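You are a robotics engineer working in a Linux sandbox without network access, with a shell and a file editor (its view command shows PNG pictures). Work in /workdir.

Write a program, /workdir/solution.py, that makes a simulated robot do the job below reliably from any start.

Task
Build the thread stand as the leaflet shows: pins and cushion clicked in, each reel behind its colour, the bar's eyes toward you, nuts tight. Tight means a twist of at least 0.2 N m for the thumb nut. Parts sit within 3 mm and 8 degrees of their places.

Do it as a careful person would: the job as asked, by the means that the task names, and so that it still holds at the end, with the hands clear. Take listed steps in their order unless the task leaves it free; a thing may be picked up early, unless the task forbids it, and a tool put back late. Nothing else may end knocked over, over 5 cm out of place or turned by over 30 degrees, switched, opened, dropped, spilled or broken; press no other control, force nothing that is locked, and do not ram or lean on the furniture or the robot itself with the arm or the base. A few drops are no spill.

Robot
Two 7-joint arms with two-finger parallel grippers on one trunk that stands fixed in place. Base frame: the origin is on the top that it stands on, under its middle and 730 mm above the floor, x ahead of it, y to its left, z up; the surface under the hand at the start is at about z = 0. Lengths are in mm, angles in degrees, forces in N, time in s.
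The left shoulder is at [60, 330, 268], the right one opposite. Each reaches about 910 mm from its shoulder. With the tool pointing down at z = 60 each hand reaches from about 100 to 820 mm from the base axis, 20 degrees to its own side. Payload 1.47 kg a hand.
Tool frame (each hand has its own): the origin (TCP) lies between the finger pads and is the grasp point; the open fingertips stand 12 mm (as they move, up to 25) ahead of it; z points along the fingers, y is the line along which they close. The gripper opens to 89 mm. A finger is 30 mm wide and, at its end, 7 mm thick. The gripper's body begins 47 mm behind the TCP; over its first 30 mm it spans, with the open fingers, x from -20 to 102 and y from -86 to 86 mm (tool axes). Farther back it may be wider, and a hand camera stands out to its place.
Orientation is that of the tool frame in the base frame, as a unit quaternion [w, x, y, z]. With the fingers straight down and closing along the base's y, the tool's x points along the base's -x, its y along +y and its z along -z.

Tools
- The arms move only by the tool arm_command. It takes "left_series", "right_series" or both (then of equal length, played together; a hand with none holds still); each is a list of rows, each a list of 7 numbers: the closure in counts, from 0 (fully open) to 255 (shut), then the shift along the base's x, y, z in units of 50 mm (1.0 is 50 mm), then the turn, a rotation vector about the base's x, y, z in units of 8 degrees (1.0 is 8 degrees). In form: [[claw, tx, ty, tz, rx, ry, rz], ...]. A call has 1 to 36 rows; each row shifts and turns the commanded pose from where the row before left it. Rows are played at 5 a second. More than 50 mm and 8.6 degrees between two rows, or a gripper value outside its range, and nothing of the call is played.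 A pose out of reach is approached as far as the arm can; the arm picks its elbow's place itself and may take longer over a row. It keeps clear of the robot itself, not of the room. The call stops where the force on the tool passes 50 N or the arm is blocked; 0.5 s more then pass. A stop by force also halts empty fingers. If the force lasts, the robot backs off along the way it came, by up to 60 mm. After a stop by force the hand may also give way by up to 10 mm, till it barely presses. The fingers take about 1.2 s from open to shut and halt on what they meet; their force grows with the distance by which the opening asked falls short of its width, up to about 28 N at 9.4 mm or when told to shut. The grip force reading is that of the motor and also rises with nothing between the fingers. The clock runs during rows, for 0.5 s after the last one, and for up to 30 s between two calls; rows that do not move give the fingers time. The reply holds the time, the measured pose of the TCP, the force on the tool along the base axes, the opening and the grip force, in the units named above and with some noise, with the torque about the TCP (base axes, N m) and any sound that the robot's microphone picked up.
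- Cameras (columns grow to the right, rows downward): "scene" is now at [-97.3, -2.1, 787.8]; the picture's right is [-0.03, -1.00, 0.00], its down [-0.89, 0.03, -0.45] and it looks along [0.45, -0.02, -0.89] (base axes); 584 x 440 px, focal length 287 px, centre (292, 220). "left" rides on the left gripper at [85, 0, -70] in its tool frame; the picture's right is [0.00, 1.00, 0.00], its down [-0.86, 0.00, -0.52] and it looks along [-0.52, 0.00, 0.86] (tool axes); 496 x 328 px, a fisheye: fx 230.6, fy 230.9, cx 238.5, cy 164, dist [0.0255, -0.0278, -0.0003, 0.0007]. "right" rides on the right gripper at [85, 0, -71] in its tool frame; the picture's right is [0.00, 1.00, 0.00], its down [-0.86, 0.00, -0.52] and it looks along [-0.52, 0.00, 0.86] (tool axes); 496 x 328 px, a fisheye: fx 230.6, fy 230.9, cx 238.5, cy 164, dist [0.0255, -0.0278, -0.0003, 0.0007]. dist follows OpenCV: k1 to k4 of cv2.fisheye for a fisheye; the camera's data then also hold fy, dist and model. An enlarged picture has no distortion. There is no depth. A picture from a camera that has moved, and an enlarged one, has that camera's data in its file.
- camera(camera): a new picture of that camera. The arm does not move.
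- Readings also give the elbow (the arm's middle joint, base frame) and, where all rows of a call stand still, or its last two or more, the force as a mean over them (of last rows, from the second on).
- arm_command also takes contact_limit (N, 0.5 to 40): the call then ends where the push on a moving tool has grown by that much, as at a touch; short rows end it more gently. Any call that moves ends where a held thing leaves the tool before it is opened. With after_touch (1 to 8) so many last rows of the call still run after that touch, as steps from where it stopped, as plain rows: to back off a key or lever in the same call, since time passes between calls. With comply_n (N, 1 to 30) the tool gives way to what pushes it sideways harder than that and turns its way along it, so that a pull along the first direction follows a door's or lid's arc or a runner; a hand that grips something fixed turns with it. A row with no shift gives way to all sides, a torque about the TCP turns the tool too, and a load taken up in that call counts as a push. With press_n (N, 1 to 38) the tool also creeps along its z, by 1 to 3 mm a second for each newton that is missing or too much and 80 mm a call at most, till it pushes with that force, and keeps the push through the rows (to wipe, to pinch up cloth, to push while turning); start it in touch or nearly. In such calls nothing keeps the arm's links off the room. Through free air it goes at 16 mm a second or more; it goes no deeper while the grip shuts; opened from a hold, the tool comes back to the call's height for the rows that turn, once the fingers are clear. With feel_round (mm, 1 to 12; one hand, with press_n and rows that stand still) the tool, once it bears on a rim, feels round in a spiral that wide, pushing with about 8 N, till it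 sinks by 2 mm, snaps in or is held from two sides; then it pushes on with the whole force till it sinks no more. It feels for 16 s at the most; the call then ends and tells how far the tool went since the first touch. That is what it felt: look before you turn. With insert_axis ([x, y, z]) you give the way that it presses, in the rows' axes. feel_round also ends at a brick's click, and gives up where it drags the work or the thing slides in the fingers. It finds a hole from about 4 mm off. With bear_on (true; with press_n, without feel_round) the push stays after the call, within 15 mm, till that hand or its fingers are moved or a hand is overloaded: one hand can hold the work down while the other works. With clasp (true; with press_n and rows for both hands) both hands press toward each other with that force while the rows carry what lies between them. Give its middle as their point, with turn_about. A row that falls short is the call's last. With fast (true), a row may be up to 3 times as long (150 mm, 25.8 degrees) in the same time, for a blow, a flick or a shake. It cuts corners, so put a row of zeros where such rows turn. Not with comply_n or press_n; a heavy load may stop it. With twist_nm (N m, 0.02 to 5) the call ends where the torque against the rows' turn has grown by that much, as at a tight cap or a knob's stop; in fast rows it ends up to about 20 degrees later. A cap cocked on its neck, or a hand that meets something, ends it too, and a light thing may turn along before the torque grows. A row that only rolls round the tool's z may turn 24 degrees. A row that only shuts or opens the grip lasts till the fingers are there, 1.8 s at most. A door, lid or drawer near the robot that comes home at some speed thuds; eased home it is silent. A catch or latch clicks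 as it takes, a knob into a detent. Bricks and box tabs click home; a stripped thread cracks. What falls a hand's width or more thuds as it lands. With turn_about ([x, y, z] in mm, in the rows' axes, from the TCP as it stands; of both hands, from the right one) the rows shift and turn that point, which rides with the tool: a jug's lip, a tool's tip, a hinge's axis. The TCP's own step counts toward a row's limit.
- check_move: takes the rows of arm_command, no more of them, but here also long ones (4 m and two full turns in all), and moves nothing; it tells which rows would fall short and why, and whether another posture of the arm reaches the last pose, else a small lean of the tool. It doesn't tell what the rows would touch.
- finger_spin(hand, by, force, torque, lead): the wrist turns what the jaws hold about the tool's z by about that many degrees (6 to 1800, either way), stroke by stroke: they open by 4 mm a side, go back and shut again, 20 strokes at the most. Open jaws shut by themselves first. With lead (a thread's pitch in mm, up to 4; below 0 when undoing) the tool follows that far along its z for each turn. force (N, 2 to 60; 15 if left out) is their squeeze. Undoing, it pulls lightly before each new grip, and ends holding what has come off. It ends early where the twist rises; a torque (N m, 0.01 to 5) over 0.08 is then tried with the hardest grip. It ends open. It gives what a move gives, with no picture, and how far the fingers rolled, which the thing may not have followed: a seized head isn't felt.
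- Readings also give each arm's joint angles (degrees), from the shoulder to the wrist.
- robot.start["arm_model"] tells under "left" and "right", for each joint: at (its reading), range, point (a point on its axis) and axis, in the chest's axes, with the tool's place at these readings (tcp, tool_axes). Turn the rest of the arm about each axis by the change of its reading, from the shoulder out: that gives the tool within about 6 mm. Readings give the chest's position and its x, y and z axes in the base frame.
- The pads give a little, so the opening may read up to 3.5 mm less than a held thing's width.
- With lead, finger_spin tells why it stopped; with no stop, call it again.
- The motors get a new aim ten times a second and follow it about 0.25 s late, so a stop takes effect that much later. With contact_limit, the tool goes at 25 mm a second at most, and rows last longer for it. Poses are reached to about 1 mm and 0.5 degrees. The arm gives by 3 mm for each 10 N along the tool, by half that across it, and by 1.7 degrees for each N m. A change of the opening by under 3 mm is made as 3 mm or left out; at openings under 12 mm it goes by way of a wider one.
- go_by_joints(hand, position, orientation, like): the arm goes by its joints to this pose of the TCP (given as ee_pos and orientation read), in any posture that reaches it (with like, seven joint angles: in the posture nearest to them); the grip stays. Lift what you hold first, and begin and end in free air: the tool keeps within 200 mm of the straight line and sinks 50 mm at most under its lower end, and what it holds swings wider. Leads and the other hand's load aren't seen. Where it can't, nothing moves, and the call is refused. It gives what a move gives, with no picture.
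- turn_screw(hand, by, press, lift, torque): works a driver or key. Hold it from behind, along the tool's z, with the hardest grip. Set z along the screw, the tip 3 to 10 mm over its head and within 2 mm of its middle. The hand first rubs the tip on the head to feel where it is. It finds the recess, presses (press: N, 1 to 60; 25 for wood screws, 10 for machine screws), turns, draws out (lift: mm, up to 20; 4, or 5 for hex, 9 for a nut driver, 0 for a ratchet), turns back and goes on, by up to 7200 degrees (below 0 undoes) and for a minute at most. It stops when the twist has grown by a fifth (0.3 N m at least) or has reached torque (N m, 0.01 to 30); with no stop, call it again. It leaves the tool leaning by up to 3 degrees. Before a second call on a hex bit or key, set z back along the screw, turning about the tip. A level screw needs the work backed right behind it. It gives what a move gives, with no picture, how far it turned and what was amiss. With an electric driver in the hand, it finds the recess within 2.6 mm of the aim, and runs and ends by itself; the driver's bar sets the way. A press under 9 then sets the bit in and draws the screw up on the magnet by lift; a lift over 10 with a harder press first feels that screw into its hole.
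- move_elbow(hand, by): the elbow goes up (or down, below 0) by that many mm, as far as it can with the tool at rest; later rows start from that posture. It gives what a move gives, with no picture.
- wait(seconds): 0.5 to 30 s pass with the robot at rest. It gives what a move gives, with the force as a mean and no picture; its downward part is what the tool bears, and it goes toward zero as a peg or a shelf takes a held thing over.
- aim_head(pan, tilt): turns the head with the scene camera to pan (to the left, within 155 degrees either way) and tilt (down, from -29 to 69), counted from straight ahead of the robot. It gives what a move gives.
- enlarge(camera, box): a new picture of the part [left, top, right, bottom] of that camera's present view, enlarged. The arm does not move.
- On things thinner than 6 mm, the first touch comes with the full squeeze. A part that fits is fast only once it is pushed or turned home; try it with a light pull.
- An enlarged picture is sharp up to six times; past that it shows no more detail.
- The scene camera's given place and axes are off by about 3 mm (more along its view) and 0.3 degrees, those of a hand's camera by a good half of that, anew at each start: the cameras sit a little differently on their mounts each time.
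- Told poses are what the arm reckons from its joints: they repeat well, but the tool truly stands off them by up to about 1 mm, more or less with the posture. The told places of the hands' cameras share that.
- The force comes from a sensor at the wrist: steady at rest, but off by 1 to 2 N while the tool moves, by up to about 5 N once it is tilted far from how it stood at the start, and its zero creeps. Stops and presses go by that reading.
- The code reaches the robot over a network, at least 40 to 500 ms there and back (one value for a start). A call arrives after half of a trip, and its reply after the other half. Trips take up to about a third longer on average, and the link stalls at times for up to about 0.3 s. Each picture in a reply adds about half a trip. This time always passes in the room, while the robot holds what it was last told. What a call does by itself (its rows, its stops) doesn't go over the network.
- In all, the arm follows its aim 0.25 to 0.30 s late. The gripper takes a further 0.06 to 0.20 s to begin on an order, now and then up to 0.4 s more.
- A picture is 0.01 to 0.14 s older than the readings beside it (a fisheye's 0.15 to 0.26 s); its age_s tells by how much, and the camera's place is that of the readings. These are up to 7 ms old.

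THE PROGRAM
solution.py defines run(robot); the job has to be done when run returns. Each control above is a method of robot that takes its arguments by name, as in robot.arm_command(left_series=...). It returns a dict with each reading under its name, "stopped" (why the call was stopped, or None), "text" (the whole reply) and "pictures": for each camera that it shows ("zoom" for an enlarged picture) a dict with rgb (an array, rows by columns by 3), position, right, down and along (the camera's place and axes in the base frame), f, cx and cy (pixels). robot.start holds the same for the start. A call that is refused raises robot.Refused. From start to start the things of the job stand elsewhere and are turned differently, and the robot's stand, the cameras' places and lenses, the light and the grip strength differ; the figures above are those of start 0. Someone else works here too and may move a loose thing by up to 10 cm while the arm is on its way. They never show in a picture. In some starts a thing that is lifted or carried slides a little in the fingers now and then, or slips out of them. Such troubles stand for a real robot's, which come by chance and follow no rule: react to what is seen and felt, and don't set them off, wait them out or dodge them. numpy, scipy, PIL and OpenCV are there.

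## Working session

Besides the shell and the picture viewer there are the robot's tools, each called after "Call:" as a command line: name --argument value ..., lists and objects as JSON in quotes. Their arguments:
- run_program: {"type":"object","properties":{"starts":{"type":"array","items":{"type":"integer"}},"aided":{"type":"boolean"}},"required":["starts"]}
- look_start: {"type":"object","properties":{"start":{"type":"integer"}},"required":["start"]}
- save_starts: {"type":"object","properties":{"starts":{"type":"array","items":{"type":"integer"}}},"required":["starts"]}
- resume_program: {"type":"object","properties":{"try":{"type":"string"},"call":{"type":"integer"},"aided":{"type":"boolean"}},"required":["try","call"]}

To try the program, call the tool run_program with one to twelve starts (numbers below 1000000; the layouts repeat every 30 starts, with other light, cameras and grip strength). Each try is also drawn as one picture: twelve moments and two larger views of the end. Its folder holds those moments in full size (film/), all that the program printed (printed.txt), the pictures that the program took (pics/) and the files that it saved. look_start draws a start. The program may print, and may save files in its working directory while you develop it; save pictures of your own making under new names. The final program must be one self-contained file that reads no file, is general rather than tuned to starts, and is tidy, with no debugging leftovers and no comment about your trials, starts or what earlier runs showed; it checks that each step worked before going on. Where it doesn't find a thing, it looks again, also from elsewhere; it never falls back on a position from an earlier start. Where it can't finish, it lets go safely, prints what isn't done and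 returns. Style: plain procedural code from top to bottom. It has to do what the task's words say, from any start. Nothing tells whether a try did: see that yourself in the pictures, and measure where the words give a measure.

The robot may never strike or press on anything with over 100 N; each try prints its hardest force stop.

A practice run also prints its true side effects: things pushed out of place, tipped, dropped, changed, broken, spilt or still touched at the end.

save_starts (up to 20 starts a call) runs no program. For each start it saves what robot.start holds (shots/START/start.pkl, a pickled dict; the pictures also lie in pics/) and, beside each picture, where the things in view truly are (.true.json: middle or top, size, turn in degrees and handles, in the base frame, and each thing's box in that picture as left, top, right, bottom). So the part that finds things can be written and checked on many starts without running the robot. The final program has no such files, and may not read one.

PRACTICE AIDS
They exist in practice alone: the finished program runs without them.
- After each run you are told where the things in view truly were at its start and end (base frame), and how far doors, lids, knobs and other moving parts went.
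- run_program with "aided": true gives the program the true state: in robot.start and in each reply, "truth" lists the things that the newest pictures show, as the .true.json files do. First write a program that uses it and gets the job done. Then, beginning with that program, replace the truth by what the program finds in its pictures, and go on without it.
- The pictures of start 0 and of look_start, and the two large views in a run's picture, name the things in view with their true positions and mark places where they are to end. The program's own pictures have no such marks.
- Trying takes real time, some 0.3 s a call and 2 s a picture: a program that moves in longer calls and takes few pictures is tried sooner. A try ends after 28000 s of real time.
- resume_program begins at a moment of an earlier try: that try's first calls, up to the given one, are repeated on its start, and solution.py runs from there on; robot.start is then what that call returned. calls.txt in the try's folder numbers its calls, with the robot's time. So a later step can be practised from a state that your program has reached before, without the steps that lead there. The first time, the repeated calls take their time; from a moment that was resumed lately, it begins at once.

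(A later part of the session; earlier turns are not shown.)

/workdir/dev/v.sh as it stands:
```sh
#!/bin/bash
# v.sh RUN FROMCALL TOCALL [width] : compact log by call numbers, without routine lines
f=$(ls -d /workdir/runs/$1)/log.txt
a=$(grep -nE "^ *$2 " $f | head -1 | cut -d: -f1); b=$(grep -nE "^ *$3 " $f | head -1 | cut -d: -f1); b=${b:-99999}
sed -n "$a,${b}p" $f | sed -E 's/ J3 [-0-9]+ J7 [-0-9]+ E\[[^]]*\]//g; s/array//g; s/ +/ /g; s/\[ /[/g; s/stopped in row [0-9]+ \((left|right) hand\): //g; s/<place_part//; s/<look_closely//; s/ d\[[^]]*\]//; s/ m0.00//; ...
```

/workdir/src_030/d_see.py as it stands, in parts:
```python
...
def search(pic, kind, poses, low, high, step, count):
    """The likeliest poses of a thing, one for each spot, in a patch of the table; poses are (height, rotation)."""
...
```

Call:
run_program --starts '[37,44,47,49,58,72,84,33]' --aided true

```text
start 37: the program ran to its end; ended at 1337 s after 502 calls; force stops 0; side effects: none; picture: runs/030_start37/film.png
truly, at the start (base frame, mm): thread stand base middle [269.0, 9.0, 64.0], turned 86.0 degrees; cotton reel middle [275.0, 223.0, 30.0], turned 0.0 degrees; cotton reel middle [215.0, 287.0, 30.0], turned 0.0 degrees; cotton reel middle [335.0, 223.0, 30.0], turned 0.0 degrees; cotton reel middle [215.0, 223.0, 30.0], turned 0.0 degrees; cotton reel middle [335.0, 287.0, 30.0], turned 0.0 degrees; cotton reel middle [275.0, 287.0, 30.0], turned 0.0 degrees; thimble middle [364.0, -340.0, 17.0], turned 13.0 degrees; guide bar middle [305.0, -220.0, 20.0], turned 0.0 degrees; reel pin middle [200.0, -265.0, 45.0], turned 0.0 degrees; reel pin middle [200.0, -310.0, 45.0], turned 0.0 degrees; reel pin middle [235.0, -265.0, 45.0], turned 0.0 degrees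; reel pin middle [235.0, -310.0, 45.0], turned 0.0 degrees; reel pin middle [270.0, -265.0, 45.0], turned 0.0 degrees; reel pin middle [270.0, -310.0, 45.0], turned 0.0 degrees; pin cushion middle [319.0, -288.0, 30.0], turned 0.0 degrees
truly, at the end (base frame, mm): thread stand base middle [240.0, 3.0, 64.0], turned -88.0 degrees; cotton reel middle [207.0, 109.0, 43.0], turned -101.0 degrees; cotton reel middle [209.0, 67.0, 43.0], turned -71.0 degrees; cotton reel middle [209.0, 24.0, 43.0], turned -53.0 degrees; cotton reel middle [211.0, -19.0, 43.0], turned -67.0 degrees; cotton reel middle [212.0, -63.0, 43.0], turned -85.0 degrees; cotton reel middle [214.0, -105.0, 43.0], turned -60.0 degrees; thimble middle [284.0, -40.0, 27.0], turned 66.0 degrees; guide bar middle [277.0, 5.0, 111.0], turned -88.0 degrees; reel pin middle [207.0, 110.0, 42.0], turned 81.0 degrees; reel pin middle [208.0, 67.0, 42.0], turned -5.0 degrees; reel pin middle [212.0, -62.0, 42.0], turned -96.0 degrees; reel pin middle [210.0, 24.0, 42.0], turned -18.0 degrees; reel pin middle [214.0, -105.0, 42.0], turned 50.0 degrees; reel pin middle [211.0, -19.0, 42.0], turned 104.0 degrees; pin cushion middle [281.0, 45.0, 27.0], turned 36.0 degrees
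The thread stand is built.

start 44: the program ran to its end; ended at 1278 s after 460 calls; force stops 0; side effects: none; picture: runs/030_start44/film.png
truly, at the start (base frame, mm): thread stand base middle [248.0, 16.0, 64.0], turned 160.0 degrees; cotton reel middle [275.0, 223.0, 30.0], turned 0.0 degrees; cotton reel middle [215.0, 287.0, 30.0], turned 0.0 degrees; cotton reel middle [335.0, 223.0, 30.0], turned 0.0 degrees; cotton reel middle [215.0, 223.0, 30.0], turned 0.0 degrees; cotton reel middle [335.0, 287.0, 30.0], turned 0.0 degrees; cotton reel middle [275.0, 287.0, 30.0], turned 0.0 degrees; thimble middle [337.0, -405.0, 11.0], turned 17.0 degrees; guide bar middle [305.0, -220.0, 20.0], turned 0.0 degrees; reel pin middle [200.0, -265.0, 45.0], turned 0.0 degrees; reel pin middle [200.0, -310.0, 45.0], turned 0.0 degrees; reel pin middle [235.0, -265.0, 45.0], turned 0.0 degrees; reel pin middle [235.0, -310.0, 45.0], turned 0.0 degrees; reel pin middle [270.0, -265.0, 45.0], turned 0.0 degrees; reel pin middle [270.0, -310.0, 45.0], turned 0.0 degrees; pin cushion middle [319.0, -288.0, 30.0], turned 0.0 degrees
truly, at the end (base frame, mm): thread stand base middle [239.0, 4.0, 64.0], turned -92.0 degrees; cotton reel middle [213.0, 112.0, 43.0], turned -107.0 degrees; cotton reel middle [212.0, 70.0, 43.0], turned -72.0 degrees; cotton reel middle [211.0, 27.0, 43.0], turned -59.0 degrees; cotton reel middle [208.0, -16.0, 43.0], turned -67.0 degrees; cotton reel middle [207.0, -60.0, 43.0], turned -90.0 degrees; cotton reel middle [206.0, -102.0, 43.0], turned -59.0 degrees; thimble middle [281.0, -42.0, 27.0], turned 83.0 degrees; guide bar middle [277.0, 4.0, 111.0], turned -92.0 degrees; reel pin middle [211.0, 70.0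, 42.0], turned -101.0 degrees; reel pin middle [213.0, 113.0, 42.0], turned -168.0 degrees; reel pin middle [209.0, -16.0, 42.0], turned -6.0 degrees; reel pin middle [210.0, 27.0, 42.0], turned -16.0 degrees; reel pin middle [207.0, -59.0, 42.0], turned -2.0 degrees; reel pin middle [206.0, -102.0, 42.0], turned 54.0 degrees; pin cushion middle [283.0, 43.0, 27.0], turned 30.0 degrees
The thread stand is built.

start 47: the program ran to its end; ended at 1293 s after 476 calls; force stops 0; side effects: none; picture: runs/030_start47/film.png
truly, at the start (base frame, mm): thread stand base middle [330.0, 118.0, 64.0], turned 18.0 degrees; cotton reel middle [377.0, 317.0, 30.0], turned 5.0 degrees; cotton reel middle [312.0, 375.0, 30.0], turned 5.0 degrees; cotton reel middle [437.0, 322.0, 30.0], turned 5.0 degrees; cotton reel middle [317.0, 311.0, 30.0], turned 5.0 degrees; cotton reel middle [431.0, 386.0, 30.0], turned 5.0 degrees; cotton reel middle [372.0, 381.0, 30.0], turned 5.0 degrees; thimble middle [475.0, -188.0, 17.0], turned 0.0 degrees; guide bar middle [405.0, -120.0, 20.0], turned 0.0 degrees; reel pin middle [300.0, -165.0, 45.0], turned 0.0 degrees; reel pin middle [300.0, -210.0, 45.0], turned 0.0 degrees; reel pin middle [335.0, -165.0, 45.0], turned 0.0 degrees; reel pin middle [335.0, -210.0, 45.0], turned 0.0 degrees; reel pin middle [370.0, -165.0, 45.0], turned 0.0 degrees; reel pin middle [370.0, -210.0, 45.0], turned 0.0 degrees; pin cushion middle [419.0, -188.0, 30.0], turned 0.0 degrees
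truly, at the end (base frame, mm): thread stand base middle [326.0, 86.0, 64.0], turned -88.0 degrees; cotton reel middle [293.0, 192.0, 43.0], turned -136.0 degrees; cotton reel middle [294.0, 150.0, 43.0], turned -80.0 degrees; cotton reel middle [296.0, 107.0, 43.0], turned -67.0 degrees; cotton reel middle [296.0, 63.0, 43.0], turned -44.0 degrees; cotton reel middle [298.0, 20.0, 43.0], turned -98.0 degrees; cotton reel middle [300.0, -22.0, 43.0], turned -90.0 degrees; thimble middle [370.0, 43.0, 27.0], turned 29.0 degrees; guide bar middle [364.0, 88.0, 111.0], turned -88.0 degrees; reel pin middle [294.0, 150.0, 42.0], turned 102.0 degrees; reel pin middle [293.0, 193.0, 42.0], turned 32.0 degrees; reel pin middle [296.0, 64.0, 42.0], turned 102.0 degrees; reel pin middle [295.0, 107.0, 42.0], turned 14.0 degrees; reel pin middle [299.0, -22.0, 42.0], turned 42.0 degrees; reel pin middle [298.0, 21.0, 42.0], turned 0.0 degrees; pin cushion middle [367.0, 127.0, 27.0], turned 23.0 degrees
The thread stand is built.

start 49: the program ran to its end; ended at 1072 s after 636 calls; force stops 0; side effects: none; picture: runs/030_start49/film.png
truly, at the start (base frame, mm): thread stand base middle [315.0, -9.0, 64.0], turned 169.0 degrees; cotton reel middle [325.0, 173.0, 30.0], turned 0.0 degrees; cotton reel middle [265.0, 237.0, 30.0], turned 0.0 degrees; cotton reel middle [385.0, 173.0, 30.0], turned 0.0 degrees; cotton reel middle [265.0, 173.0, 30.0], turned 0.0 degrees; cotton reel middle [385.0, 237.0, 30.0], turned 0.0 degrees; cotton reel middle [325.0, 237.0, 30.0], turned 0.0 degrees; thimble middle [339.0, -438.0, 9.0], turned -173.0 degrees; guide bar middle [355.0, -270.0, 20.0], turned 0.0 degrees; reel pin middle [250.0, -315.0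, 45.0], turned 0.0 degrees; reel pin middle [250.0, -360.0, 45.0], turned 0.0 degrees; reel pin middle [285.0, -315.0, 45.0], turned 0.0 degrees; reel pin middle [285.0, -360.0, 45.0], turned 0.0 degrees; reel pin middle [320.0, -315.0, 45.0], turned 0.0 degrees; reel pin middle [320.0, -360.0, 45.0], turned 0.0 degrees; pin cushion middle [369.0, -338.0, 30.0], turned 0.0 degrees
truly, at the end (base frame, mm): thread stand base middle [281.0, -51.0, 64.0], turned -92.0 degrees; cotton reel middle [255.0, 58.0, 43.0], turned -108.0 degrees; cotton reel middle [254.0, 15.0, 43.0], turned -52.0 degrees; cotton reel middle [252.0, -29.0, 43.0], turned -53.0 degrees; cotton reel middle [251.0, -72.0, 43.0], turned -67.0 degrees; cotton reel middle [249.0, -115.0, 43.0], turned -84.0 degrees; cotton reel middle [249.0, -158.0, 43.0], turned 67.0 degrees; thimble middle [322.0, -98.0, 27.0], turned -105.0 degrees; guide bar middle [322.0, -51.0, 123.0], turned -91.0 degrees; reel pin middle [255.0, 58.0, 42.0], turned 151.0 degrees; reel pin middle [254.0, 15.0, 42.0], turned -11.0 degrees; reel pin middle [252.0, -28.0, 42.0], turned 2.0 degrees; reel pin middle [251.0, -71.0, 42.0], turned 36.0 degrees; reel pin middle [248.0, -157.0, 42.0], turned 64.0 degrees; reel pin middle [249.0, -114.0, 42.0], turned 90.0 degrees; pin cushion middle [325.0, -12.0, 27.0], turned 44.0 degrees
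Not done: bar, nut, nut

start 58: the program ran to its end; ended at 1530 s after 479 calls; force stops 0; side effects: none; picture: runs/030_start58/film.png
truly, at the start (base frame, mm): thread stand base middle [364.0, 155.0, 64.0], turned 17.0 degrees; cotton reel middle [375.0, 323.0, 30.0], turned 0.0 degrees; cotton reel middle [315.0, 387.0, 30.0], turned 0.0 degrees; cotton reel middle [435.0, 323.0, 30.0], turned 0.0 degrees; cotton reel middle [315.0, 323.0, 30.0], turned 0.0 degrees; cotton reel middle [435.0, 387.0, 30.0], turned 0.0 degrees; cotton reel middle [375.0, 387.0, 30.0], turned 0.0 degrees; thimble middle [375.0, -291.0, 11.0], turned -98.0 degrees; guide bar middle [405.0, -120.0, 20.0], turned 0.0 degrees; reel pin middle [300.0, -165.0, 45.0], turned 0.0 degrees; reel pin middle [300.0, -210.0, 45.0], turned 0.0 degrees; reel pin middle [335.0, -165.0, 45.0], turned 0.0 degrees; reel pin middle [335.0, -210.0, 45.0], turned 0.0 degrees; reel pin middle [370.0, -165.0, 45.0], turned 0.0 degrees; reel pin middle [370.0, -210.0, 45.0], turned 0.0 degrees; pin cushion middle [419.0, -188.0, 30.0], turned 0.0 degrees
truly, at the end (base frame, mm): thread stand base middle [325.0, 89.0, 64.0], turned -88.0 degrees; cotton reel middle [291.0, 195.0, 43.0], turned -85.0 degrees; cotton reel middle [294.0, 152.0, 43.0], turned -79.0 degrees; cotton reel middle [296.0, 109.0, 43.0], turned -73.0 degrees; cotton reel middle [297.0, 66.0, 43.0], turned -90.0 degrees; cotton reel middle [298.0, 22.0, 43.0], turned -106.0 degrees; cotton reel middle [300.0, -20.0, 43.0], turned -88.0 degrees; thimble middle [370.0, 46.0, 27.0], turned -56.0 degrees; guide bar middle [364.0, 90.0, 111.0], turned -88.0 degrees; reel pin middle [293.0, 152.0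, 42.0], turned 105.0 degrees; reel pin middle [292.0, 195.0, 42.0], turned 32.0 degrees; reel pin middle [296.0, 66.0, 42.0], turned 67.0 degrees; reel pin middle [295.0, 109.0, 42.0], turned 14.0 degrees; reel pin middle [298.0, 23.0, 42.0], turned 38.0 degrees; reel pin middle [299.0, -20.0, 42.0], turned 48.0 degrees; pin cushion middle [366.0, 130.0, 27.0], turned 22.0 degrees
The thread stand is built.

start 72: the program ran to its end; ended at 1430 s after 516 calls; force stops 0; side effects: none; picture: runs/030_start72/film.png
truly, at the start (base frame, mm): thread stand base middle [356.0, 138.0, 64.0], turned -22.0 degrees; cotton reel middle [375.0, 323.0, 30.0], turned 0.0 degrees; cotton reel middle [315.0, 387.0, 30.0], turned 0.0 degrees; cotton reel middle [435.0, 323.0, 30.0], turned 0.0 degrees; cotton reel middle [315.0, 323.0, 30.0], turned 0.0 degrees; cotton reel middle [435.0, 387.0, 30.0], turned 0.0 degrees; cotton reel middle [375.0, 387.0, 30.0], turned 0.0 degrees; thimble middle [450.0, -280.0, 9.0], turned -178.0 degrees; guide bar middle [405.0, -120.0, 20.0], turned 0.0 degrees; reel pin middle [300.0, -165.0, 45.0], turned 0.0 degrees; reel pin middle [300.0, -210.0, 45.0], turned 0.0 degrees; reel pin middle [335.0, -165.0, 45.0], turned 0.0 degrees; reel pin middle [335.0, -210.0, 45.0], turned 0.0 degrees; reel pin middle [370.0, -165.0, 45.0], turned 0.0 degrees; reel pin middle [370.0, -210.0, 45.0], turned 0.0 degrees; pin cushion middle [419.0, -188.0, 30.0], turned 0.0 degrees
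truly, at the end (base frame, mm): thread stand base middle [319.0, 90.0, 64.0], turned -89.0 degrees; cotton reel middle [287.0, 196.0, 43.0], turned -137.0 degrees; cotton reel middle [288.0, 153.0, 43.0], turned -90.0 degrees; cotton reel middle [289.0, 111.0, 43.0], turned -72.0 degrees; cotton reel middle [290.0, 68.0, 43.0], turned -96.0 degrees; cotton reel middle [291.0, 25.0, 43.0], turned -107.0 degrees; cotton reel middle [292.0, -19.0, 43.0], turned -89.0 degrees; thimble middle [362.0, 45.0, 27.0], turned -8.0 degrees; guide bar middle [357.0, 91.0, 111.0], turned -89.0 degrees; reel pin middle [288.0, 154.0, 42.0], turned 97.0 degrees; reel pin middle [287.0, 197.0, 42.0], turned 32.0 degrees; reel pin middle [290.0, 68.0, 42.0], turned 68.0 degrees; reel pin middle [289.0, 111.0, 42.0], turned 6.0 degrees; reel pin middle [292.0, -18.0, 42.0], turned 46.0 degrees; reel pin middle [291.0, 25.0, 42.0], turned 42.0 degrees; pin cushion middle [360.0, 131.0, 27.0], turned 22.0 degrees
The thread stand is built.

start 84: the program ran to its end; ended at 1367 s after 501 calls; force stops 0; side effects: none; picture: runs/030_start84/film.png
truly, at the start (base frame, mm): thread stand base middle [284.0, -83.0, 64.0], turned -20.0 degrees; cotton reel middle [325.0, 173.0, 30.0], turned 0.0 degrees; cotton reel middle [265.0, 237.0, 30.0], turned 0.0 degrees; cotton reel middle [385.0, 173.0, 30.0], turned 0.0 degrees; cotton reel middle [265.0, 173.0, 30.0], turned 0.0 degrees; cotton reel middle [385.0, 237.0, 30.0], turned 0.0 degrees; cotton reel middle [325.0, 237.0, 30.0], turned 0.0 degrees; thimble middle [364.0, -432.0, 9.0], turned 1.0 degrees; guide bar middle [355.0, -270.0, 20.0], turned 0.0 degrees; reel pin middle [250.0, -315.0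, 45.0], turned 0.0 degrees; reel pin middle [250.0, -360.0, 45.0], turned 0.0 degrees; reel pin middle [285.0, -315.0, 45.0], turned 0.0 degrees; reel pin middle [285.0, -360.0, 45.0], turned 0.0 degrees; reel pin middle [320.0, -315.0, 45.0], turned 0.0 degrees; reel pin middle [320.0, -360.0, 45.0], turned 0.0 degrees; pin cushion middle [369.0, -338.0, 30.0], turned 0.0 degrees
truly, at the end (base frame, mm): thread stand base middle [267.0, -45.0, 64.0], turned -89.0 degrees; cotton reel middle [234.0, 63.0, 43.0], turned -101.0 degrees; cotton reel middle [236.0, 18.0, 43.0], turned -52.0 degrees; cotton reel middle [236.0, -24.0, 43.0], turned -42.0 degrees; cotton reel middle [238.0, -68.0, 43.0], turned -66.0 degrees; cotton reel middle [239.0, -110.0, 43.0], turned -76.0 degrees; cotton reel middle [240.0, -153.0, 43.0], turned -44.0 degrees; thimble middle [310.0, -90.0, 27.0], turned 51.0 degrees; guide bar middle [305.0, -44.0, 111.0], turned -89.0 degrees; reel pin middle [235.0, 62.0, 42.0], turned 152.0 degrees; reel pin middle [236.0, 19.0, 42.0], turned -13.0 degrees; reel pin middle [237.0, -24.0, 42.0], turned 8.0 degrees; reel pin middle [238.0, -67.0, 42.0], turned 36.0 degrees; reel pin middle [239.0, -110.0, 42.0], turned 88.0 degrees; reel pin middle [240.0, -153.0, 42.0], turned 76.0 degrees; pin cushion middle [308.0, -4.0, 27.0], turned 51.0 degrees
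The thread stand is built.

start 33: the program ran to its end; ended at 1419 s after 459 calls; force stops 0; side effects: none; picture: runs/030_start33/film.png
truly, at the start (base frame, mm): thread stand base middle [353.0, 80.0, 64.0], turned -11.0 degrees; cotton reel middle [367.0, 277.0, 30.0], turned 2.0 degrees; cotton reel middle [305.0, 339.0, 30.0], turned 2.0 degrees; cotton reel middle [427.0, 278.0, 30.0], turned 2.0 degrees; cotton reel middle [307.0, 275.0, 30.0], turned 2.0 degrees; cotton reel middle [425.0, 342.0, 30.0], turned 2.0 degrees; cotton reel middle [365.0, 340.0, 30.0], turned 2.0 degrees; thimble middle [383.0, -320.0, 11.0], turned 65.0 degrees; guide bar middle [405.0, -170.0, 20.0], turned 0.0 degrees; reel pin middle [300.0, -215.0, 45.0], turned 0.0 degrees; reel pin middle [300.0, -260.0, 45.0], turned 0.0 degrees; reel pin middle [335.0, -215.0, 45.0], turned 0.0 degrees; reel pin middle [335.0, -260.0, 45.0], turned 0.0 degrees; reel pin middle [370.0, -215.0, 45.0], turned 0.0 degrees; reel pin middle [370.0, -260.0, 45.0], turned 0.0 degrees; pin cushion middle [419.0, -238.0, 30.0], turned 0.0 degrees
truly, at the end (base frame, mm): thread stand base middle [268.0, 31.0, 64.0], turned -88.0 degrees; cotton reel middle [235.0, 138.0, 43.0], turned -112.0 degrees; cotton reel middle [237.0, 95.0, 43.0], turned -78.0 degrees; cotton reel middle [238.0, 53.0, 43.0], turned -64.0 degrees; cotton reel middle [239.0, 8.0, 43.0], turned -82.0 degrees; cotton reel middle [241.0, -34.0, 43.0], turned -95.0 degrees; cotton reel middle [242.0, -77.0, 43.0], turned -77.0 degrees; thimble middle [312.0, -12.0, 27.0], turned 113.0 degrees; guide bar middle [307.0, 32.0, 111.0], turned -88.0 degrees; reel pin middle [235.0, 138.0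, 42.0], turned 28.0 degrees; reel pin middle [237.0, 95.0, 42.0], turned 77.0 degrees; reel pin middle [239.0, 9.0, 42.0], turned 67.0 degrees; reel pin middle [238.0, 52.0, 42.0], turned 50.0 degrees; reel pin middle [240.0, -34.0, 42.0], turned 1.0 degrees; reel pin middle [242.0, -77.0, 42.0], turned 78.0 degrees; pin cushion middle [309.0, 73.0, 27.0], turned 28.0 degrees
The thread stand is built.
```

```bash
cd /workdir; dev/s.sh '030*'; tail -qn1 runs/030*/log.txt; n=$(grep "=== fill True cushion" runs/030_start49/log.txt | awk '{print $NF}'); dev/v.sh 030_start49 $n 560 200 | head -70
```

```text
030_start33 pi@92 pi@113 pi@135 pi@155 pi@175 pi@196 re@216 re@237 re@258 re@278 re@301 re@322 th@361 cu@383 ba@405 nu@432 nu@456 
030_start37 pi@120[iO] pi@140 pi@159 pi@182 pi@201 pi@221 re@242 re@262 re@283 re@304 re@326 re@349 th@407[p] cu@427 ba@448 nu@474 nu@499 
030_start44 pi@115 pi@134 pi@155 pi@176 pi@198 pi@219 re@240 re@260 re@280 re@302 re@324 re@344 th@365 cu@387 ba@408 nu@431 nu@457 
030_start47 pi@111 pi@130 pi@150 pi@171 pi@191 pi@214 re@235 re@256 re@276 re@321[p] re@342 re@361 th@384 cu@404 ba@424 nu@446 nu@473 
030_start49 pi@111 pi@132 pi@154 pi@174 pi@195 pi@218 re@240 re@260 re@280 re@301 re@322 re@342 th@404[U] cu@425 ba!FAIL@476[sHs] ba!FAIL@524 ba!FAIL@636 
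030_start58 pi@110 pi@132 pi@153 pi@172 pi@195 pi@217 re@253[U] re@275 re@296 re@317 re@340 re@361 th@383 cu@404 ba@424 nu@449 nu@476 
030_start72 pi@95 pi@118 pi@139 pi@159 pi@179 pi@199 re@219 re@240 re@260 re@282 re@303 re@325 th@389[U] cu@410 ba@434 nu@487 nu@513 
030_start84 pi@97 pi@118 pi@137 pi@158 pi@179 pi@201 re@222 re@243 re@265 re@288 re@310 re@341[i] th@403[U] cu@424 ba@448 nu@473 nu@498 
real 2073.8898730278015 cpu 137.479414742
real 2132.951971054077 cpu 198.536230988
real 1934.9926369190216 cpu 87.452592059
real 1978.9150977134705 cpu 143.10962246
real 1608.3742492198944 cpu 258.175497232
real 2161.0780642032623 cpu 136.258165276
real 2154.5385999679565 cpu 169.255921068
real 2127.8770558834076 cpu 146.183119581
=== fill True cushion [-40. 42. 27] call 425
 near bar [354.1 -265.9 18.8] tilt 1.8 yaw -0.1 sc 0.77 [0.29, 0.49] was [353.9 -266.7 20. ] 0.70 tilt 0 T (([354, -270, 20]), 0.0, 0)
431 arm take | r [354.3 -266. 60. ] y180 g39.6 F[-0.1 0. 0.1] 
432 arm take | r [354.1 -265.3 38.8] y180 g39.6 F[0. -0.1 0. ] 
434 arm lift | r [354.4 -266.1 53. ] y180 g18.0 F[-0.2 -0.1 -0.3] 
 base_in base [282.7 -50.2 0. ] tilt 0.0 yaw -91.7 sc 0.47 T [(([281, -51, 64]), -92.0, 0)]
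 held True bar off [0.6 0.2 20.1] tilt 0.6 lean 0.5 sc 0.66 Toff [0.5 4.2 19.2] Ttilt 1
440 arm lower | r [324.1 -51.2 157.3] y88 g18.0 F[0. 0. -0.3] 
443 arm lower | r [325.3 -50.7 152.7] y88 g18.0 F[-0.1 -0.2 -0.5] touch 
444 arm press<insert | r [325.1 -50.6 140.7] y89 g18.0 F[-0.6 -0.2 1.3] SANK ['went: [-0.5, -0.2, -10.9]']
 insert True bar short 9.7 click False
 part_in False bar [325.6 -51.1 119.5] tilt 0.0 yaw -91.1 sc 0.36 d [0.9 0.3 8.5] T (([322, -52, 123]), -91.0, 7)
 sits False right
448 arm press_home<finish_seat | r [324.6 -51.3 169.5] y89 g40.0 F[-0.1 -0.1 0. ] 
450 arm press_home<finish_seat | r [325. -51.3 154.5] y89 g0.0 F[-0.4 -0.2 0.8] touch 
451 arm press<press_home<finish_seat | r [326. -50.6 153.9] y89 g0.0 F[-9.5 -7.7 29.2] 
452 arm press_home<finish_seat | r [323.2 -52. 158.3] y89 g0.0 F[-0.2 -0.1 -0.1] 
 part_in False bar [323.3 -52. 120.1] tilt 0.0 yaw -91.2 sc 0.18 d [-0.1 -0.2 9.2] T (([322, -51, 123]), -91.0, 6)
 sits False scene
 SEEN bar [] T [([322.0, -51.0, 123.0], -91.0, 6)]
 part_in False bar [323.3 -52. 120.1] tilt 0.0 yaw -91.2 sc 0.18 d [-0.1 -0.1 9.1] T (([322, -51, 123]), -91.0, 6)
=== fill False bar [0. 42. 111] call 476
 SEEN bar [] T [([322.0, -51.0, 123.0], -91.0, 6)]
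 part_in False bar [323.4 -52. 120.2] tilt 0.0 yaw -91.1 sc 0.18 d [-0.1 -0.1 9.2] T (([322, -51, 123]), -91.0, 6)
 SEEN bar [] T [([322.0, -51.0, 123.0], -91.0, 6)]
 part_in False bar [323.4 -51.9 120.2] tilt 0.0 yaw -91.2 sc 0.18 d [-0.1 -0.1 9.2] T (([322, -51, 123]), -91.0, 6)
 SEEN bar [] T [([322.0, -51.0, 123.0], -91.0, 6)]
 part_in False bar [323.4 -51.9 120.2] tilt 0.0 yaw -91.1 sc 0.18 d [-0.1 -0.1 9.2] T (([322, -51, 123]), -91.0, 6)
=== fill False bar [0. 42. 111] call 524
 SEEN bar [] T [([322.0, -51.0, 123.0], -91.0, 6)]
 part_in False bar [323.4 -52. 120.1] tilt 0.0 yaw -91.2 sc 0.18 d [-0.1 -0.1 9.2] T (([322, -51, 123]), -91.0, 6)
 SEEN bar [] T [([322.0, -51.0, 123.0], -91.0, 6)]
 part_in False bar [323.4 -51.9 120.2] tilt 0.0 yaw -91.2 sc 0.18 d [-0.1 -0.1 9.2] T (([322, -51, 123]), -91.0, 6)
```

```bash
cd /workdir; python - <<'P'
import glob,re
for d in sorted(glob.glob('runs/02[0239]*')+glob.glob('runs/030*')):
    L=open(d+'/log.txt').read().split('\n')
    try: i=[k for k,l in enumerate(L) if l.startswith('    held') and ' bar ' in l][0]
    except IndexError: continue
    B=[l for l in L[:i] if l.startswith('    base_in base')][-3:]
    f=lambda l:re.sub(r' +',' ',l.split('base ')[1].split('] tilt')[0])+'] y'+l.split('yaw ')[1].split(' sc')[0]+' s'+l.split('sc ')[1][:4]
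    T=re.search(r'array\(\[(.*?)\]\), ([-\d.]+)',B[-1])
    t=[re.search(r'\[ *([-\d.]+) +([-\d.]+) +([-\d.]+) *\]',l)[3] for l in L[i:i+12] if 'lower' in l and 'touch' in l]
    ins=[l for l in L[i:i+16] if l.startswith('    insert')][:1]
    print(d[5:].replace('start',''),' | '.join(map(f,B)),'T',T and re.sub(' ','',T[1])[:-4]+'/'+T[2],'touch',t,ins and ins[0].split('bar')[-1][:11])
P
grep -n "measure_base" runs/030_start49/log.txt | tail -1 | cut -c1-80; grep -n "measure_held" runs/030_start49/log.txt | tail -1 | cut -c1-80
```

```text
020_0 [240.9 -11.4 -0.2] y-87.1 s0.73 | [241.3 -11.3 0.4] y-87.0 s0.79 | [240.4 -9.8 -3.3] y-87.0 s0.48 T 242.,-11./-87.0 touch []  short -0.3
020_22 [342.1 -5.7 -0. ] y-93.0 s0.84 | [342.1 -5.3 0.1] y-92.9 s0.83 | [341.9 -4.6 -1.7] y-92.8 s0.52 T 343.,-6./-93.0 touch []  short -1.2
020_28 [375.1 108.5 0.1] y-86.7 s0.76 | [374.7 108.1 0. ] y-86.6 s0.77 | [375.6 108.1 1. ] y-86.5 s0.47 T 374.,108./-86.0 touch []  short 11.8
023_16 [352.4 5.6 -0.4] y-98.2 s0.75 | [352. 6.2 -0.1] y-98.1 s0.80 | [352.1 6.4 -0. ] y-98.1 s0.45 T 352.,6./-98.0 touch []  short -2.4
023_24 [273.2 -37.4 0.4] y-89.0 s0.74 | [273.5 -38.2 0. ] y-88.6 s0.75 | [273.4 -37.8 0. ] y-88.8 s0.38 T 273.,-37./-89.0 touch []  short -0.0
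023_7 [240.4 -3.6 -0.2] y-88.0 s0.80 | [241. -3.3 -0.1] y-87.8 s0.83 | [239.8 -3.1 0. ] y-87.8 s0.41 T 240.,-3./-88.0 touch []  short -0.6
029_14 [239.4 -5. 0.2] y-91.6 s0.69 | [239.8 -5.7 -0.4] y-91.5 s0.80 | [239.5 -6. -0.4] y-91.8 s0.42 T 240.,-5./-92.0 touch ['130.2']  short -0.8
029_17 [324.7 88.6 -0. ] y-88.1 s0.63 | [324.4 88.3 0.4] y-88.2 s0.77 | [322.7 89.4 0. ] y-87.8 s0.51 T 324.,89./-88.0 touch ['145.']  short -2.1
029_7 [239.1 -0.1 0.6] y-87.8 s0.80 | [239.8 0.4 0.2] y-88.2 s0.77 | [240.5 -0. 0.2] y-88.2 s0.52 T 239.,0./-88.0 touch ['142.']  short -1.2
030_33 [268.5 31.2 -0.5] y-88.1 s0.67 | [268.8 31.2 0.1] y-87.9 s0.75 | [267.9 31.7 0. ] y-88.0 s0.49 T 269.,32./-88.0 touch ['132.3']  short 0.7 
030_37 [239.7 3.3 -0.3] y-87.8 s0.68 | [240.2 3.3 -0.3] y-87.8 s0.75 | [240.1 3.7 0. ] y-87.6 s0.47 T 240.,3./-88.0 touch ['138.3']  short -1.0
030_44 [239.5 4. -0.4] y-92.2 s0.76 | [239. 4.3 0.1] y-92.0 s0.81 | [239. 4.8 0.1] y-92.0 s0.47 T 239.,4./-92.0 touch ['142.3']  short -0.7
030_47 [325.3 85.9 -0.3] y-88.4 s0.74 | [325.3 86.5 0.2] y-88.2 s0.78 | [324.8 86.3 0.2] y-88.1 s0.48 T 326.,87./-88.0 touch ['129.7']  short -1.1
030_49 [281.6 -50.6 0.3] y-92.0 s0.71 | [281.7 -50.2 -0.1] y-91.8 s0.78 | [282.7 -50.2 0. ] y-91.7 s0.47 T 281.,-51./-92.0 touch ['152.7']  short 9.7 
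030_58 [325.5 88.5 0.3] y-88.1 s0.75 | [325.4 88.5 -0.2] y-88.0 s0.82 | [325.8 88.3 0. ] y-88.0 s0.46 T 325.,89./-88.0 touch ['142.']  short -1.2
030_72 [320.2 89.2 -0.5] y-88.3 s0.79 | [322.1 90.1 -0.3] y-88.6 s0.71 | [320.6 90.6 -0.3] y-88.4 s0.49 T 320.,90./-89.0 touch ['154.']  short -1.0
030_84 [267.6 -45.1 0.1] y-88.9 s0.79 | [267.4 -45. 0.3] y-88.8 s0.79 | [267. -44.7 0.3] y-88.6 s0.44 T 267.,-45./-89.0 touch ['141.9']  short -1.1
587:438  911.1 enl measure_base right p104  
589:439  911.1 enl measure_held right p105  
```

```bash
cd /workdir; wc -l src/*.py; cat src/a_head.py src/b_shapes.py
```

```text
  111 src/a_head.py
   80 src/b_shapes.py
  163 src/c_move.py
  255 src/d_see.py
  150 src/e_base.py
  206 src/f_find.py
  397 src/g_hand.py
   55 src/h_run.py
 1417 total
"""Build the thread stand: base facing the robot, pins, reels, thimble, cushion, bar, nuts.

Lengths are in mm and angles in degrees. Things are found by laying the outline of their known
shape over the edges in a picture: roughly in the scene camera, then closely in a hand camera.
"""
import cv2
import numpy as np
from scipy.optimize import least_squares, linear_sum_assignment
from scipy.spatial.transform import Rotation

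UP = np.array([0.0, 0.0, 1.0])
LEVEL = np.eye(3)
SIDE = {'left': 1, 'right': -1}
OTHER = {'left': 'right', 'right': 'left'}
TIP = 24.7           # from the TCP to the fingertips
WRIST = 240.0        # from the TCP back to the wrist
FOLDED = 232.0       # how near to its shoulder the wrist of a low hand can come
TRAVEL = 205.0       # TCP height that clears the posts and keeps the wrist under the wall cabinet
COLUMNS = [(0, 0, 40), (60, 330, 70), (60, -330, 70)]    # the robot's mast and shoulders: x, y, radius
TABLE = (70, -520), (590, 520)    # the part of the table where things are looked for
MEETING = np.array([330.0, 0.0, 265.0])    # where one hand passes a part to the other

# The base in its own frame: x along it, y from the colour dots toward the posts, z from the table.
DECK = 16.0
ROW = [-107.5 + 43 * k for k in range(6)]
DOTS = np.array([(x, -57, DECK) for x in ROW])
HOLES = np.array([(x, -30, DECK) for x in ROW])
CUSHION_HOLE = np.array([-40, 42, DECK])
PEG_FOOT = np.array([45, 42, DECK])
POST_FEET = np.array([(-115, 42, DECK), (115, 42, DECK)])
LAY_BY = np.array([0, -120, 0])    # clear table before the base
BAR_HOLES = np.array([(-115, 0, 6), (115, 0, 6)])    # in the bar's own frame
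CORNERS = np.array([(-135, -68, DECK), (135, -68, DECK), (135, 68, DECK), (-135, 68, DECK)])

# For each kind of part, in the leaflet's order: its width in the grip, how far the fingers open for it, how far over
# its middle the TCP takes it, half its height, how far over its seat it begins to enter, and its seats on the base.
PARTS = {
    'pin': {'width': 6, 'opening': 17, 'grip': 4, 'half': 37, 'entry': 11, 'seats': HOLES + 26 * UP},
    'reel': {'width': 28.5, 'opening': 43, 'grip': 20, 'half': 24, 'entry': 61, 'seats': HOLES + 26 * UP},
    'thimble': {'width': 17.5, 'opening': 28, 'grip': 23, 'half': 11, 'entry': 14, 'seats': [PEG_FOOT + 11 * UP]},
    'cushion': {'width': 40, 'opening': 55, 'grip': 18, 'half': 22, 'entry': 11, 'seats': [CUSHION_HOLE + 11 * UP]},
    'bar': {'width': 18, 'opening': 40, 'grip': 20, 'half': 6, 'entry': 22, 'seats': [POST_FEET.mean(0) + 95 * UP]},
    'nut': {'width': 26, 'opening': 39, 'grip': 19.5, 'half': 8, 'entry': 10, 'seats': POST_FEET + 109 * UP},
}

# For each turned part: the height of its middle as it stands ready and, for a grip that leaves its top free,
# how far along it from its middle the fingers reach and its width there.
FALLS = {
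    'pin': {'standing': 44, 'foot': 9, 'width': 6},
    'reel': {'standing': 29, 'foot': -6, 'width': 28.5},
    'thimble': {'standing': 13, 'foot': -4, 'width': 18.5},
    'cushion': {'standing': 29, 'foot': -13, 'width': 6},
    'nut': {'standing': 14, 'foot': -4, 'width': 12},
}

state = {}           # the robot, its latest reading, the cameras' corrections, the base's pose
aims = {}            # for each hand, the pose and the closure that it was last told
things = []          # the loose parts as last seen
seats = []           # the parts' places on the base, in the leaflet's order


# ---------------------------------------------------------------- geometry

def spin(vector):
    """The rotation matrix of a rotation vector."""
    return Rotation.from_rotvec(vector, degrees=True).as_matrix()


def turn_between(rot, other):
    """The rotation vector that takes one rotation matrix to the other."""
    return Rotation.from_matrix(other @ rot.T).as_rotvec(degrees=True)


def heading(way):
    return float(np.degrees(np.arctan2(way[1], way[0])))


def wrap(angle):
    return (angle + 180) % 360 - 180


def tool_rot(yaw, lean=0.0):
    """The tool pointing down, then yawed (0: camera toward the robot) and leant (above 0: camera up)."""
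    return spin(yaw * UP) @ np.diag([-1.0, 1.0, -1.0]) @ spin([0, lean, 0])


def on_base(points):
    """Points of the base's own frame in the robot's frame."""
    place, rot = state['base']
    return place + np.asarray(points, float) @ rot.T


def ring(radius, centre, spacing=1.5):
    """Points and tangents of a level circle."""
    angle = np.linspace(0, 2 * np.pi, max(10, int(2 * np.pi * radius / spacing)), endpoint=False)
    c, s = np.cos(angle), np.sin(angle)
    return np.stack([centre[0] + radius * c, centre[1] + radius * s, centre[2] + 0 * c, -s, c, 0 * c], 1)


def line(start, end, spacing=1.5):
    """Points and tangents of a straight edge."""
    way = np.subtract(end, start)
    count = max(1, round(np.linalg.norm(way) / spacing))
    points = start + (np.arange(count)[:, None] + 0.5) / count * way
    return np.hstack([points, np.tile(way / np.linalg.norm(way), (count, 1))])


def polygon(corners, spacing):
    return np.vstack([line(a, b, spacing) for a, b in zip(corners, np.roll(corners, -1, 0))])


# ---------------------------------------------------------------- shapes
# A turned part has a profile of (radius, height) about its middle and the rims that show as edges;
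# any other has a wire of edge points. 'skin' is a ring on which its colour is read.

SHAPES = {
    'pin': {'profile': [(2, -37), (2.9, -36), (2.9, -26), (6.05, -26), (6.05, -23.15), (3, -23.15), (3, 33.7), (1.5, 37)],
            'rims': [(6.05, -23.15), (1.5, 37)], 'skin': (5, -23.15)},
    'reel': {'profile': [(13.65, -24), (14.55, -22.85), (14.55, -19.95), (13.65, -18.8), (13, -18.8),
                         (13, 18.8), (13.65, 18.8), (14.55, 19.95), (14.55, 22.85), (13.65, 24)],
             'rims': [(13, -18.8), (3.75, 24)], 'skin': (13, -6)},
    'cushion': {'profile': [(2.9, -22), (2.9, -11), (20, -11), (20, 1.15), (19, 1.15), (19.2, 7.4), (16.25, 13.8),
                            (10, 19.5), (3, 22)], 'rims': [(19, 1.15)], 'skin': (17.7, 10.6)},
    'thimble': {'profile': [(9.5, -11), (9.5, -8.9), (8.95, -7.9), (8.2, 7), (5.55, 11)],
                'rims': [(5.55, 11), (9.5, -11), (7.1, -11)], 'skin': (8.55, 0)},
    'nut': {'profile': [(6, -8), (6, -3), (13.25, -3), (13.25, 7)], 'skin': (8, 7),
            'rims': [(13.25, 7), (3.25, 7), (6, -8), (3.25, -8)]},
    'bar': {'wire': np.vstack([polygon([(-130, -9, 6), (130, -9, 6), (130, 9, 6), (-130, 9, 6)], 4)]
                              + [ring(3.6, hole, 1) for hole in BAR_HOLES]
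                              + [ring(r, (x, -12.3, 1)) for x in ROW for r in (3.1, 4.7)]), 'skin': (5, 6)},
    'base': {'wire': np.vstack([polygon(CORNERS, 8)] + [ring(6.2, dot) for dot in DOTS]
                               + [ring(3.1, hole) for hole in (*HOLES, CUSHION_HOLE)]),
             'fixtures': [('post', POST_FEET[0]), ('post', POST_FEET[1]), ('peg', PEG_FOOT)]},
    'fingers': {'wire': np.vstack([line((15, side * y, low), (15, side * y, high), 1) for side in (-1, 1)
                                   for y, low, high in ((6.5, 7, 23), (11.8, -14, 5))])},
    'dot': {'wire': ring(6.2, (0, 0, 0))},
    'hole': {'wire': ring(3.6, (0, 0, 0))},
    'peg': {'profile': [(6, 0), (6, 9.55), (4.05, 13.9)], 'rims': [(4.05, 13.9)]},
    'post': {'profile': [(6.5, 0), (6.5, 88.9), (3, 88.9), (3, 109.2), (2.1, 111)], 'rims': [(6.5, 88.9), (2.1, 111)]},
}


def unhidden(shape, points, eye):
    """Which of these points on a turned part the eye sees; all in the part's own frame."""
    radii, heights = np.array(shape['profile'], float).T
    way = (eye - points) / np.linalg.norm(eye - points, axis=1, keepdims=True)
    path = points[:, None] + way[:, None] * np.geomspace(0.7, 100, 26)[:, None]
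    return ~(np.hypot(path[..., 0], path[..., 1]) < np.interp(path[..., 2], heights, radii, 0, 0) - 0.1).any(1)


def turned_edges(shape, eye):
    """The rims and the silhouette of a turned part, in its own frame."""
    profile = np.array([(0, shape['profile'][0][1])] + shape['profile'] + [(0, shape['profile'][-1][1])], float)
    slopes = np.diff(profile, axis=0)
    reach, bearing = max(np.hypot(*eye[:2]), 1e-6), np.arctan2(eye[1], eye[0])
    edges = [ring(r, (0, 0, z)) for r, z in shape['rims']]
    for k, ((r, z), (dr, dz)) in enumerate(zip(profile[1:-1], slopes[1:])):
        cosine = (r + dr / max(dz, 1e-6) * (eye[2] - z)) / reach
        if dz > 0.3 and abs(cosine) < 1:
            for angle in (bearing - np.arccos(cosine), bearing + np.arccos(cosine)):
                out = np.array([np.cos(angle), np.sin(angle), 0])
                edges.append(line(r * out + z * UP, (r + dr) * out + (z + dz) * UP))
        if r > 0 and (r, z) not in shape['rims'] and slopes[k, 0] * dz > slopes[k, 1] * dr:
            corner = ring(r, (0, 0, z))
            outward = corner[:, :2] @ eye[:2] / r - r
            facing = [rise * outward - run * (eye[2] - z) > 0 for run, rise in slopes[k:k + 2]]
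            edges.append(corner[facing[0] != facing[1]])
    edges = np.vstack(edges)
    return edges[unhidden(shape, edges[:, :3], eye)]


def outline(kind, place, rot, eye):
    """Points and tangents of the edges that a thing shows to the eye; on the base, seated parts hide some."""
    shape, eye = SHAPES[kind], (eye - place) @ rot
    edges = shape['wire'] if 'wire' in shape else turned_edges(shape, eye)
    for fixture, foot in shape.get('fixtures', []):
        edges = np.vstack([edges, turned_edges(SHAPES[fixture], eye - foot)[::2] + [*foot, 0, 0, 0]])
    for seat in seats if kind == 'base' else []:
        if seat['done'] and seat['kind'] != 'bar':
            edges = edges[unhidden(SHAPES[seat['kind']], edges[:, :3] - seat['at'], eye - seat['at'])]
    return place + edges[:, :3] @ rot.T, edges[:, 3:] @ rot.T


def surface(kind, place, rot):
    """Points on a thing that a hand must keep clear of."""
    shape = SHAPES[kind]
    edges = shape['wire'] if 'wire' in shape else np.vstack([ring(r, (0, 0, z), 3) for r, z in shape['profile']])
    return np.vstack([place + edges[:, :3] @ rot.T]
                     + [surface(fixture, place + rot @ foot, rot) for fixture, foot in shape.get('fixtures', [])])
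```

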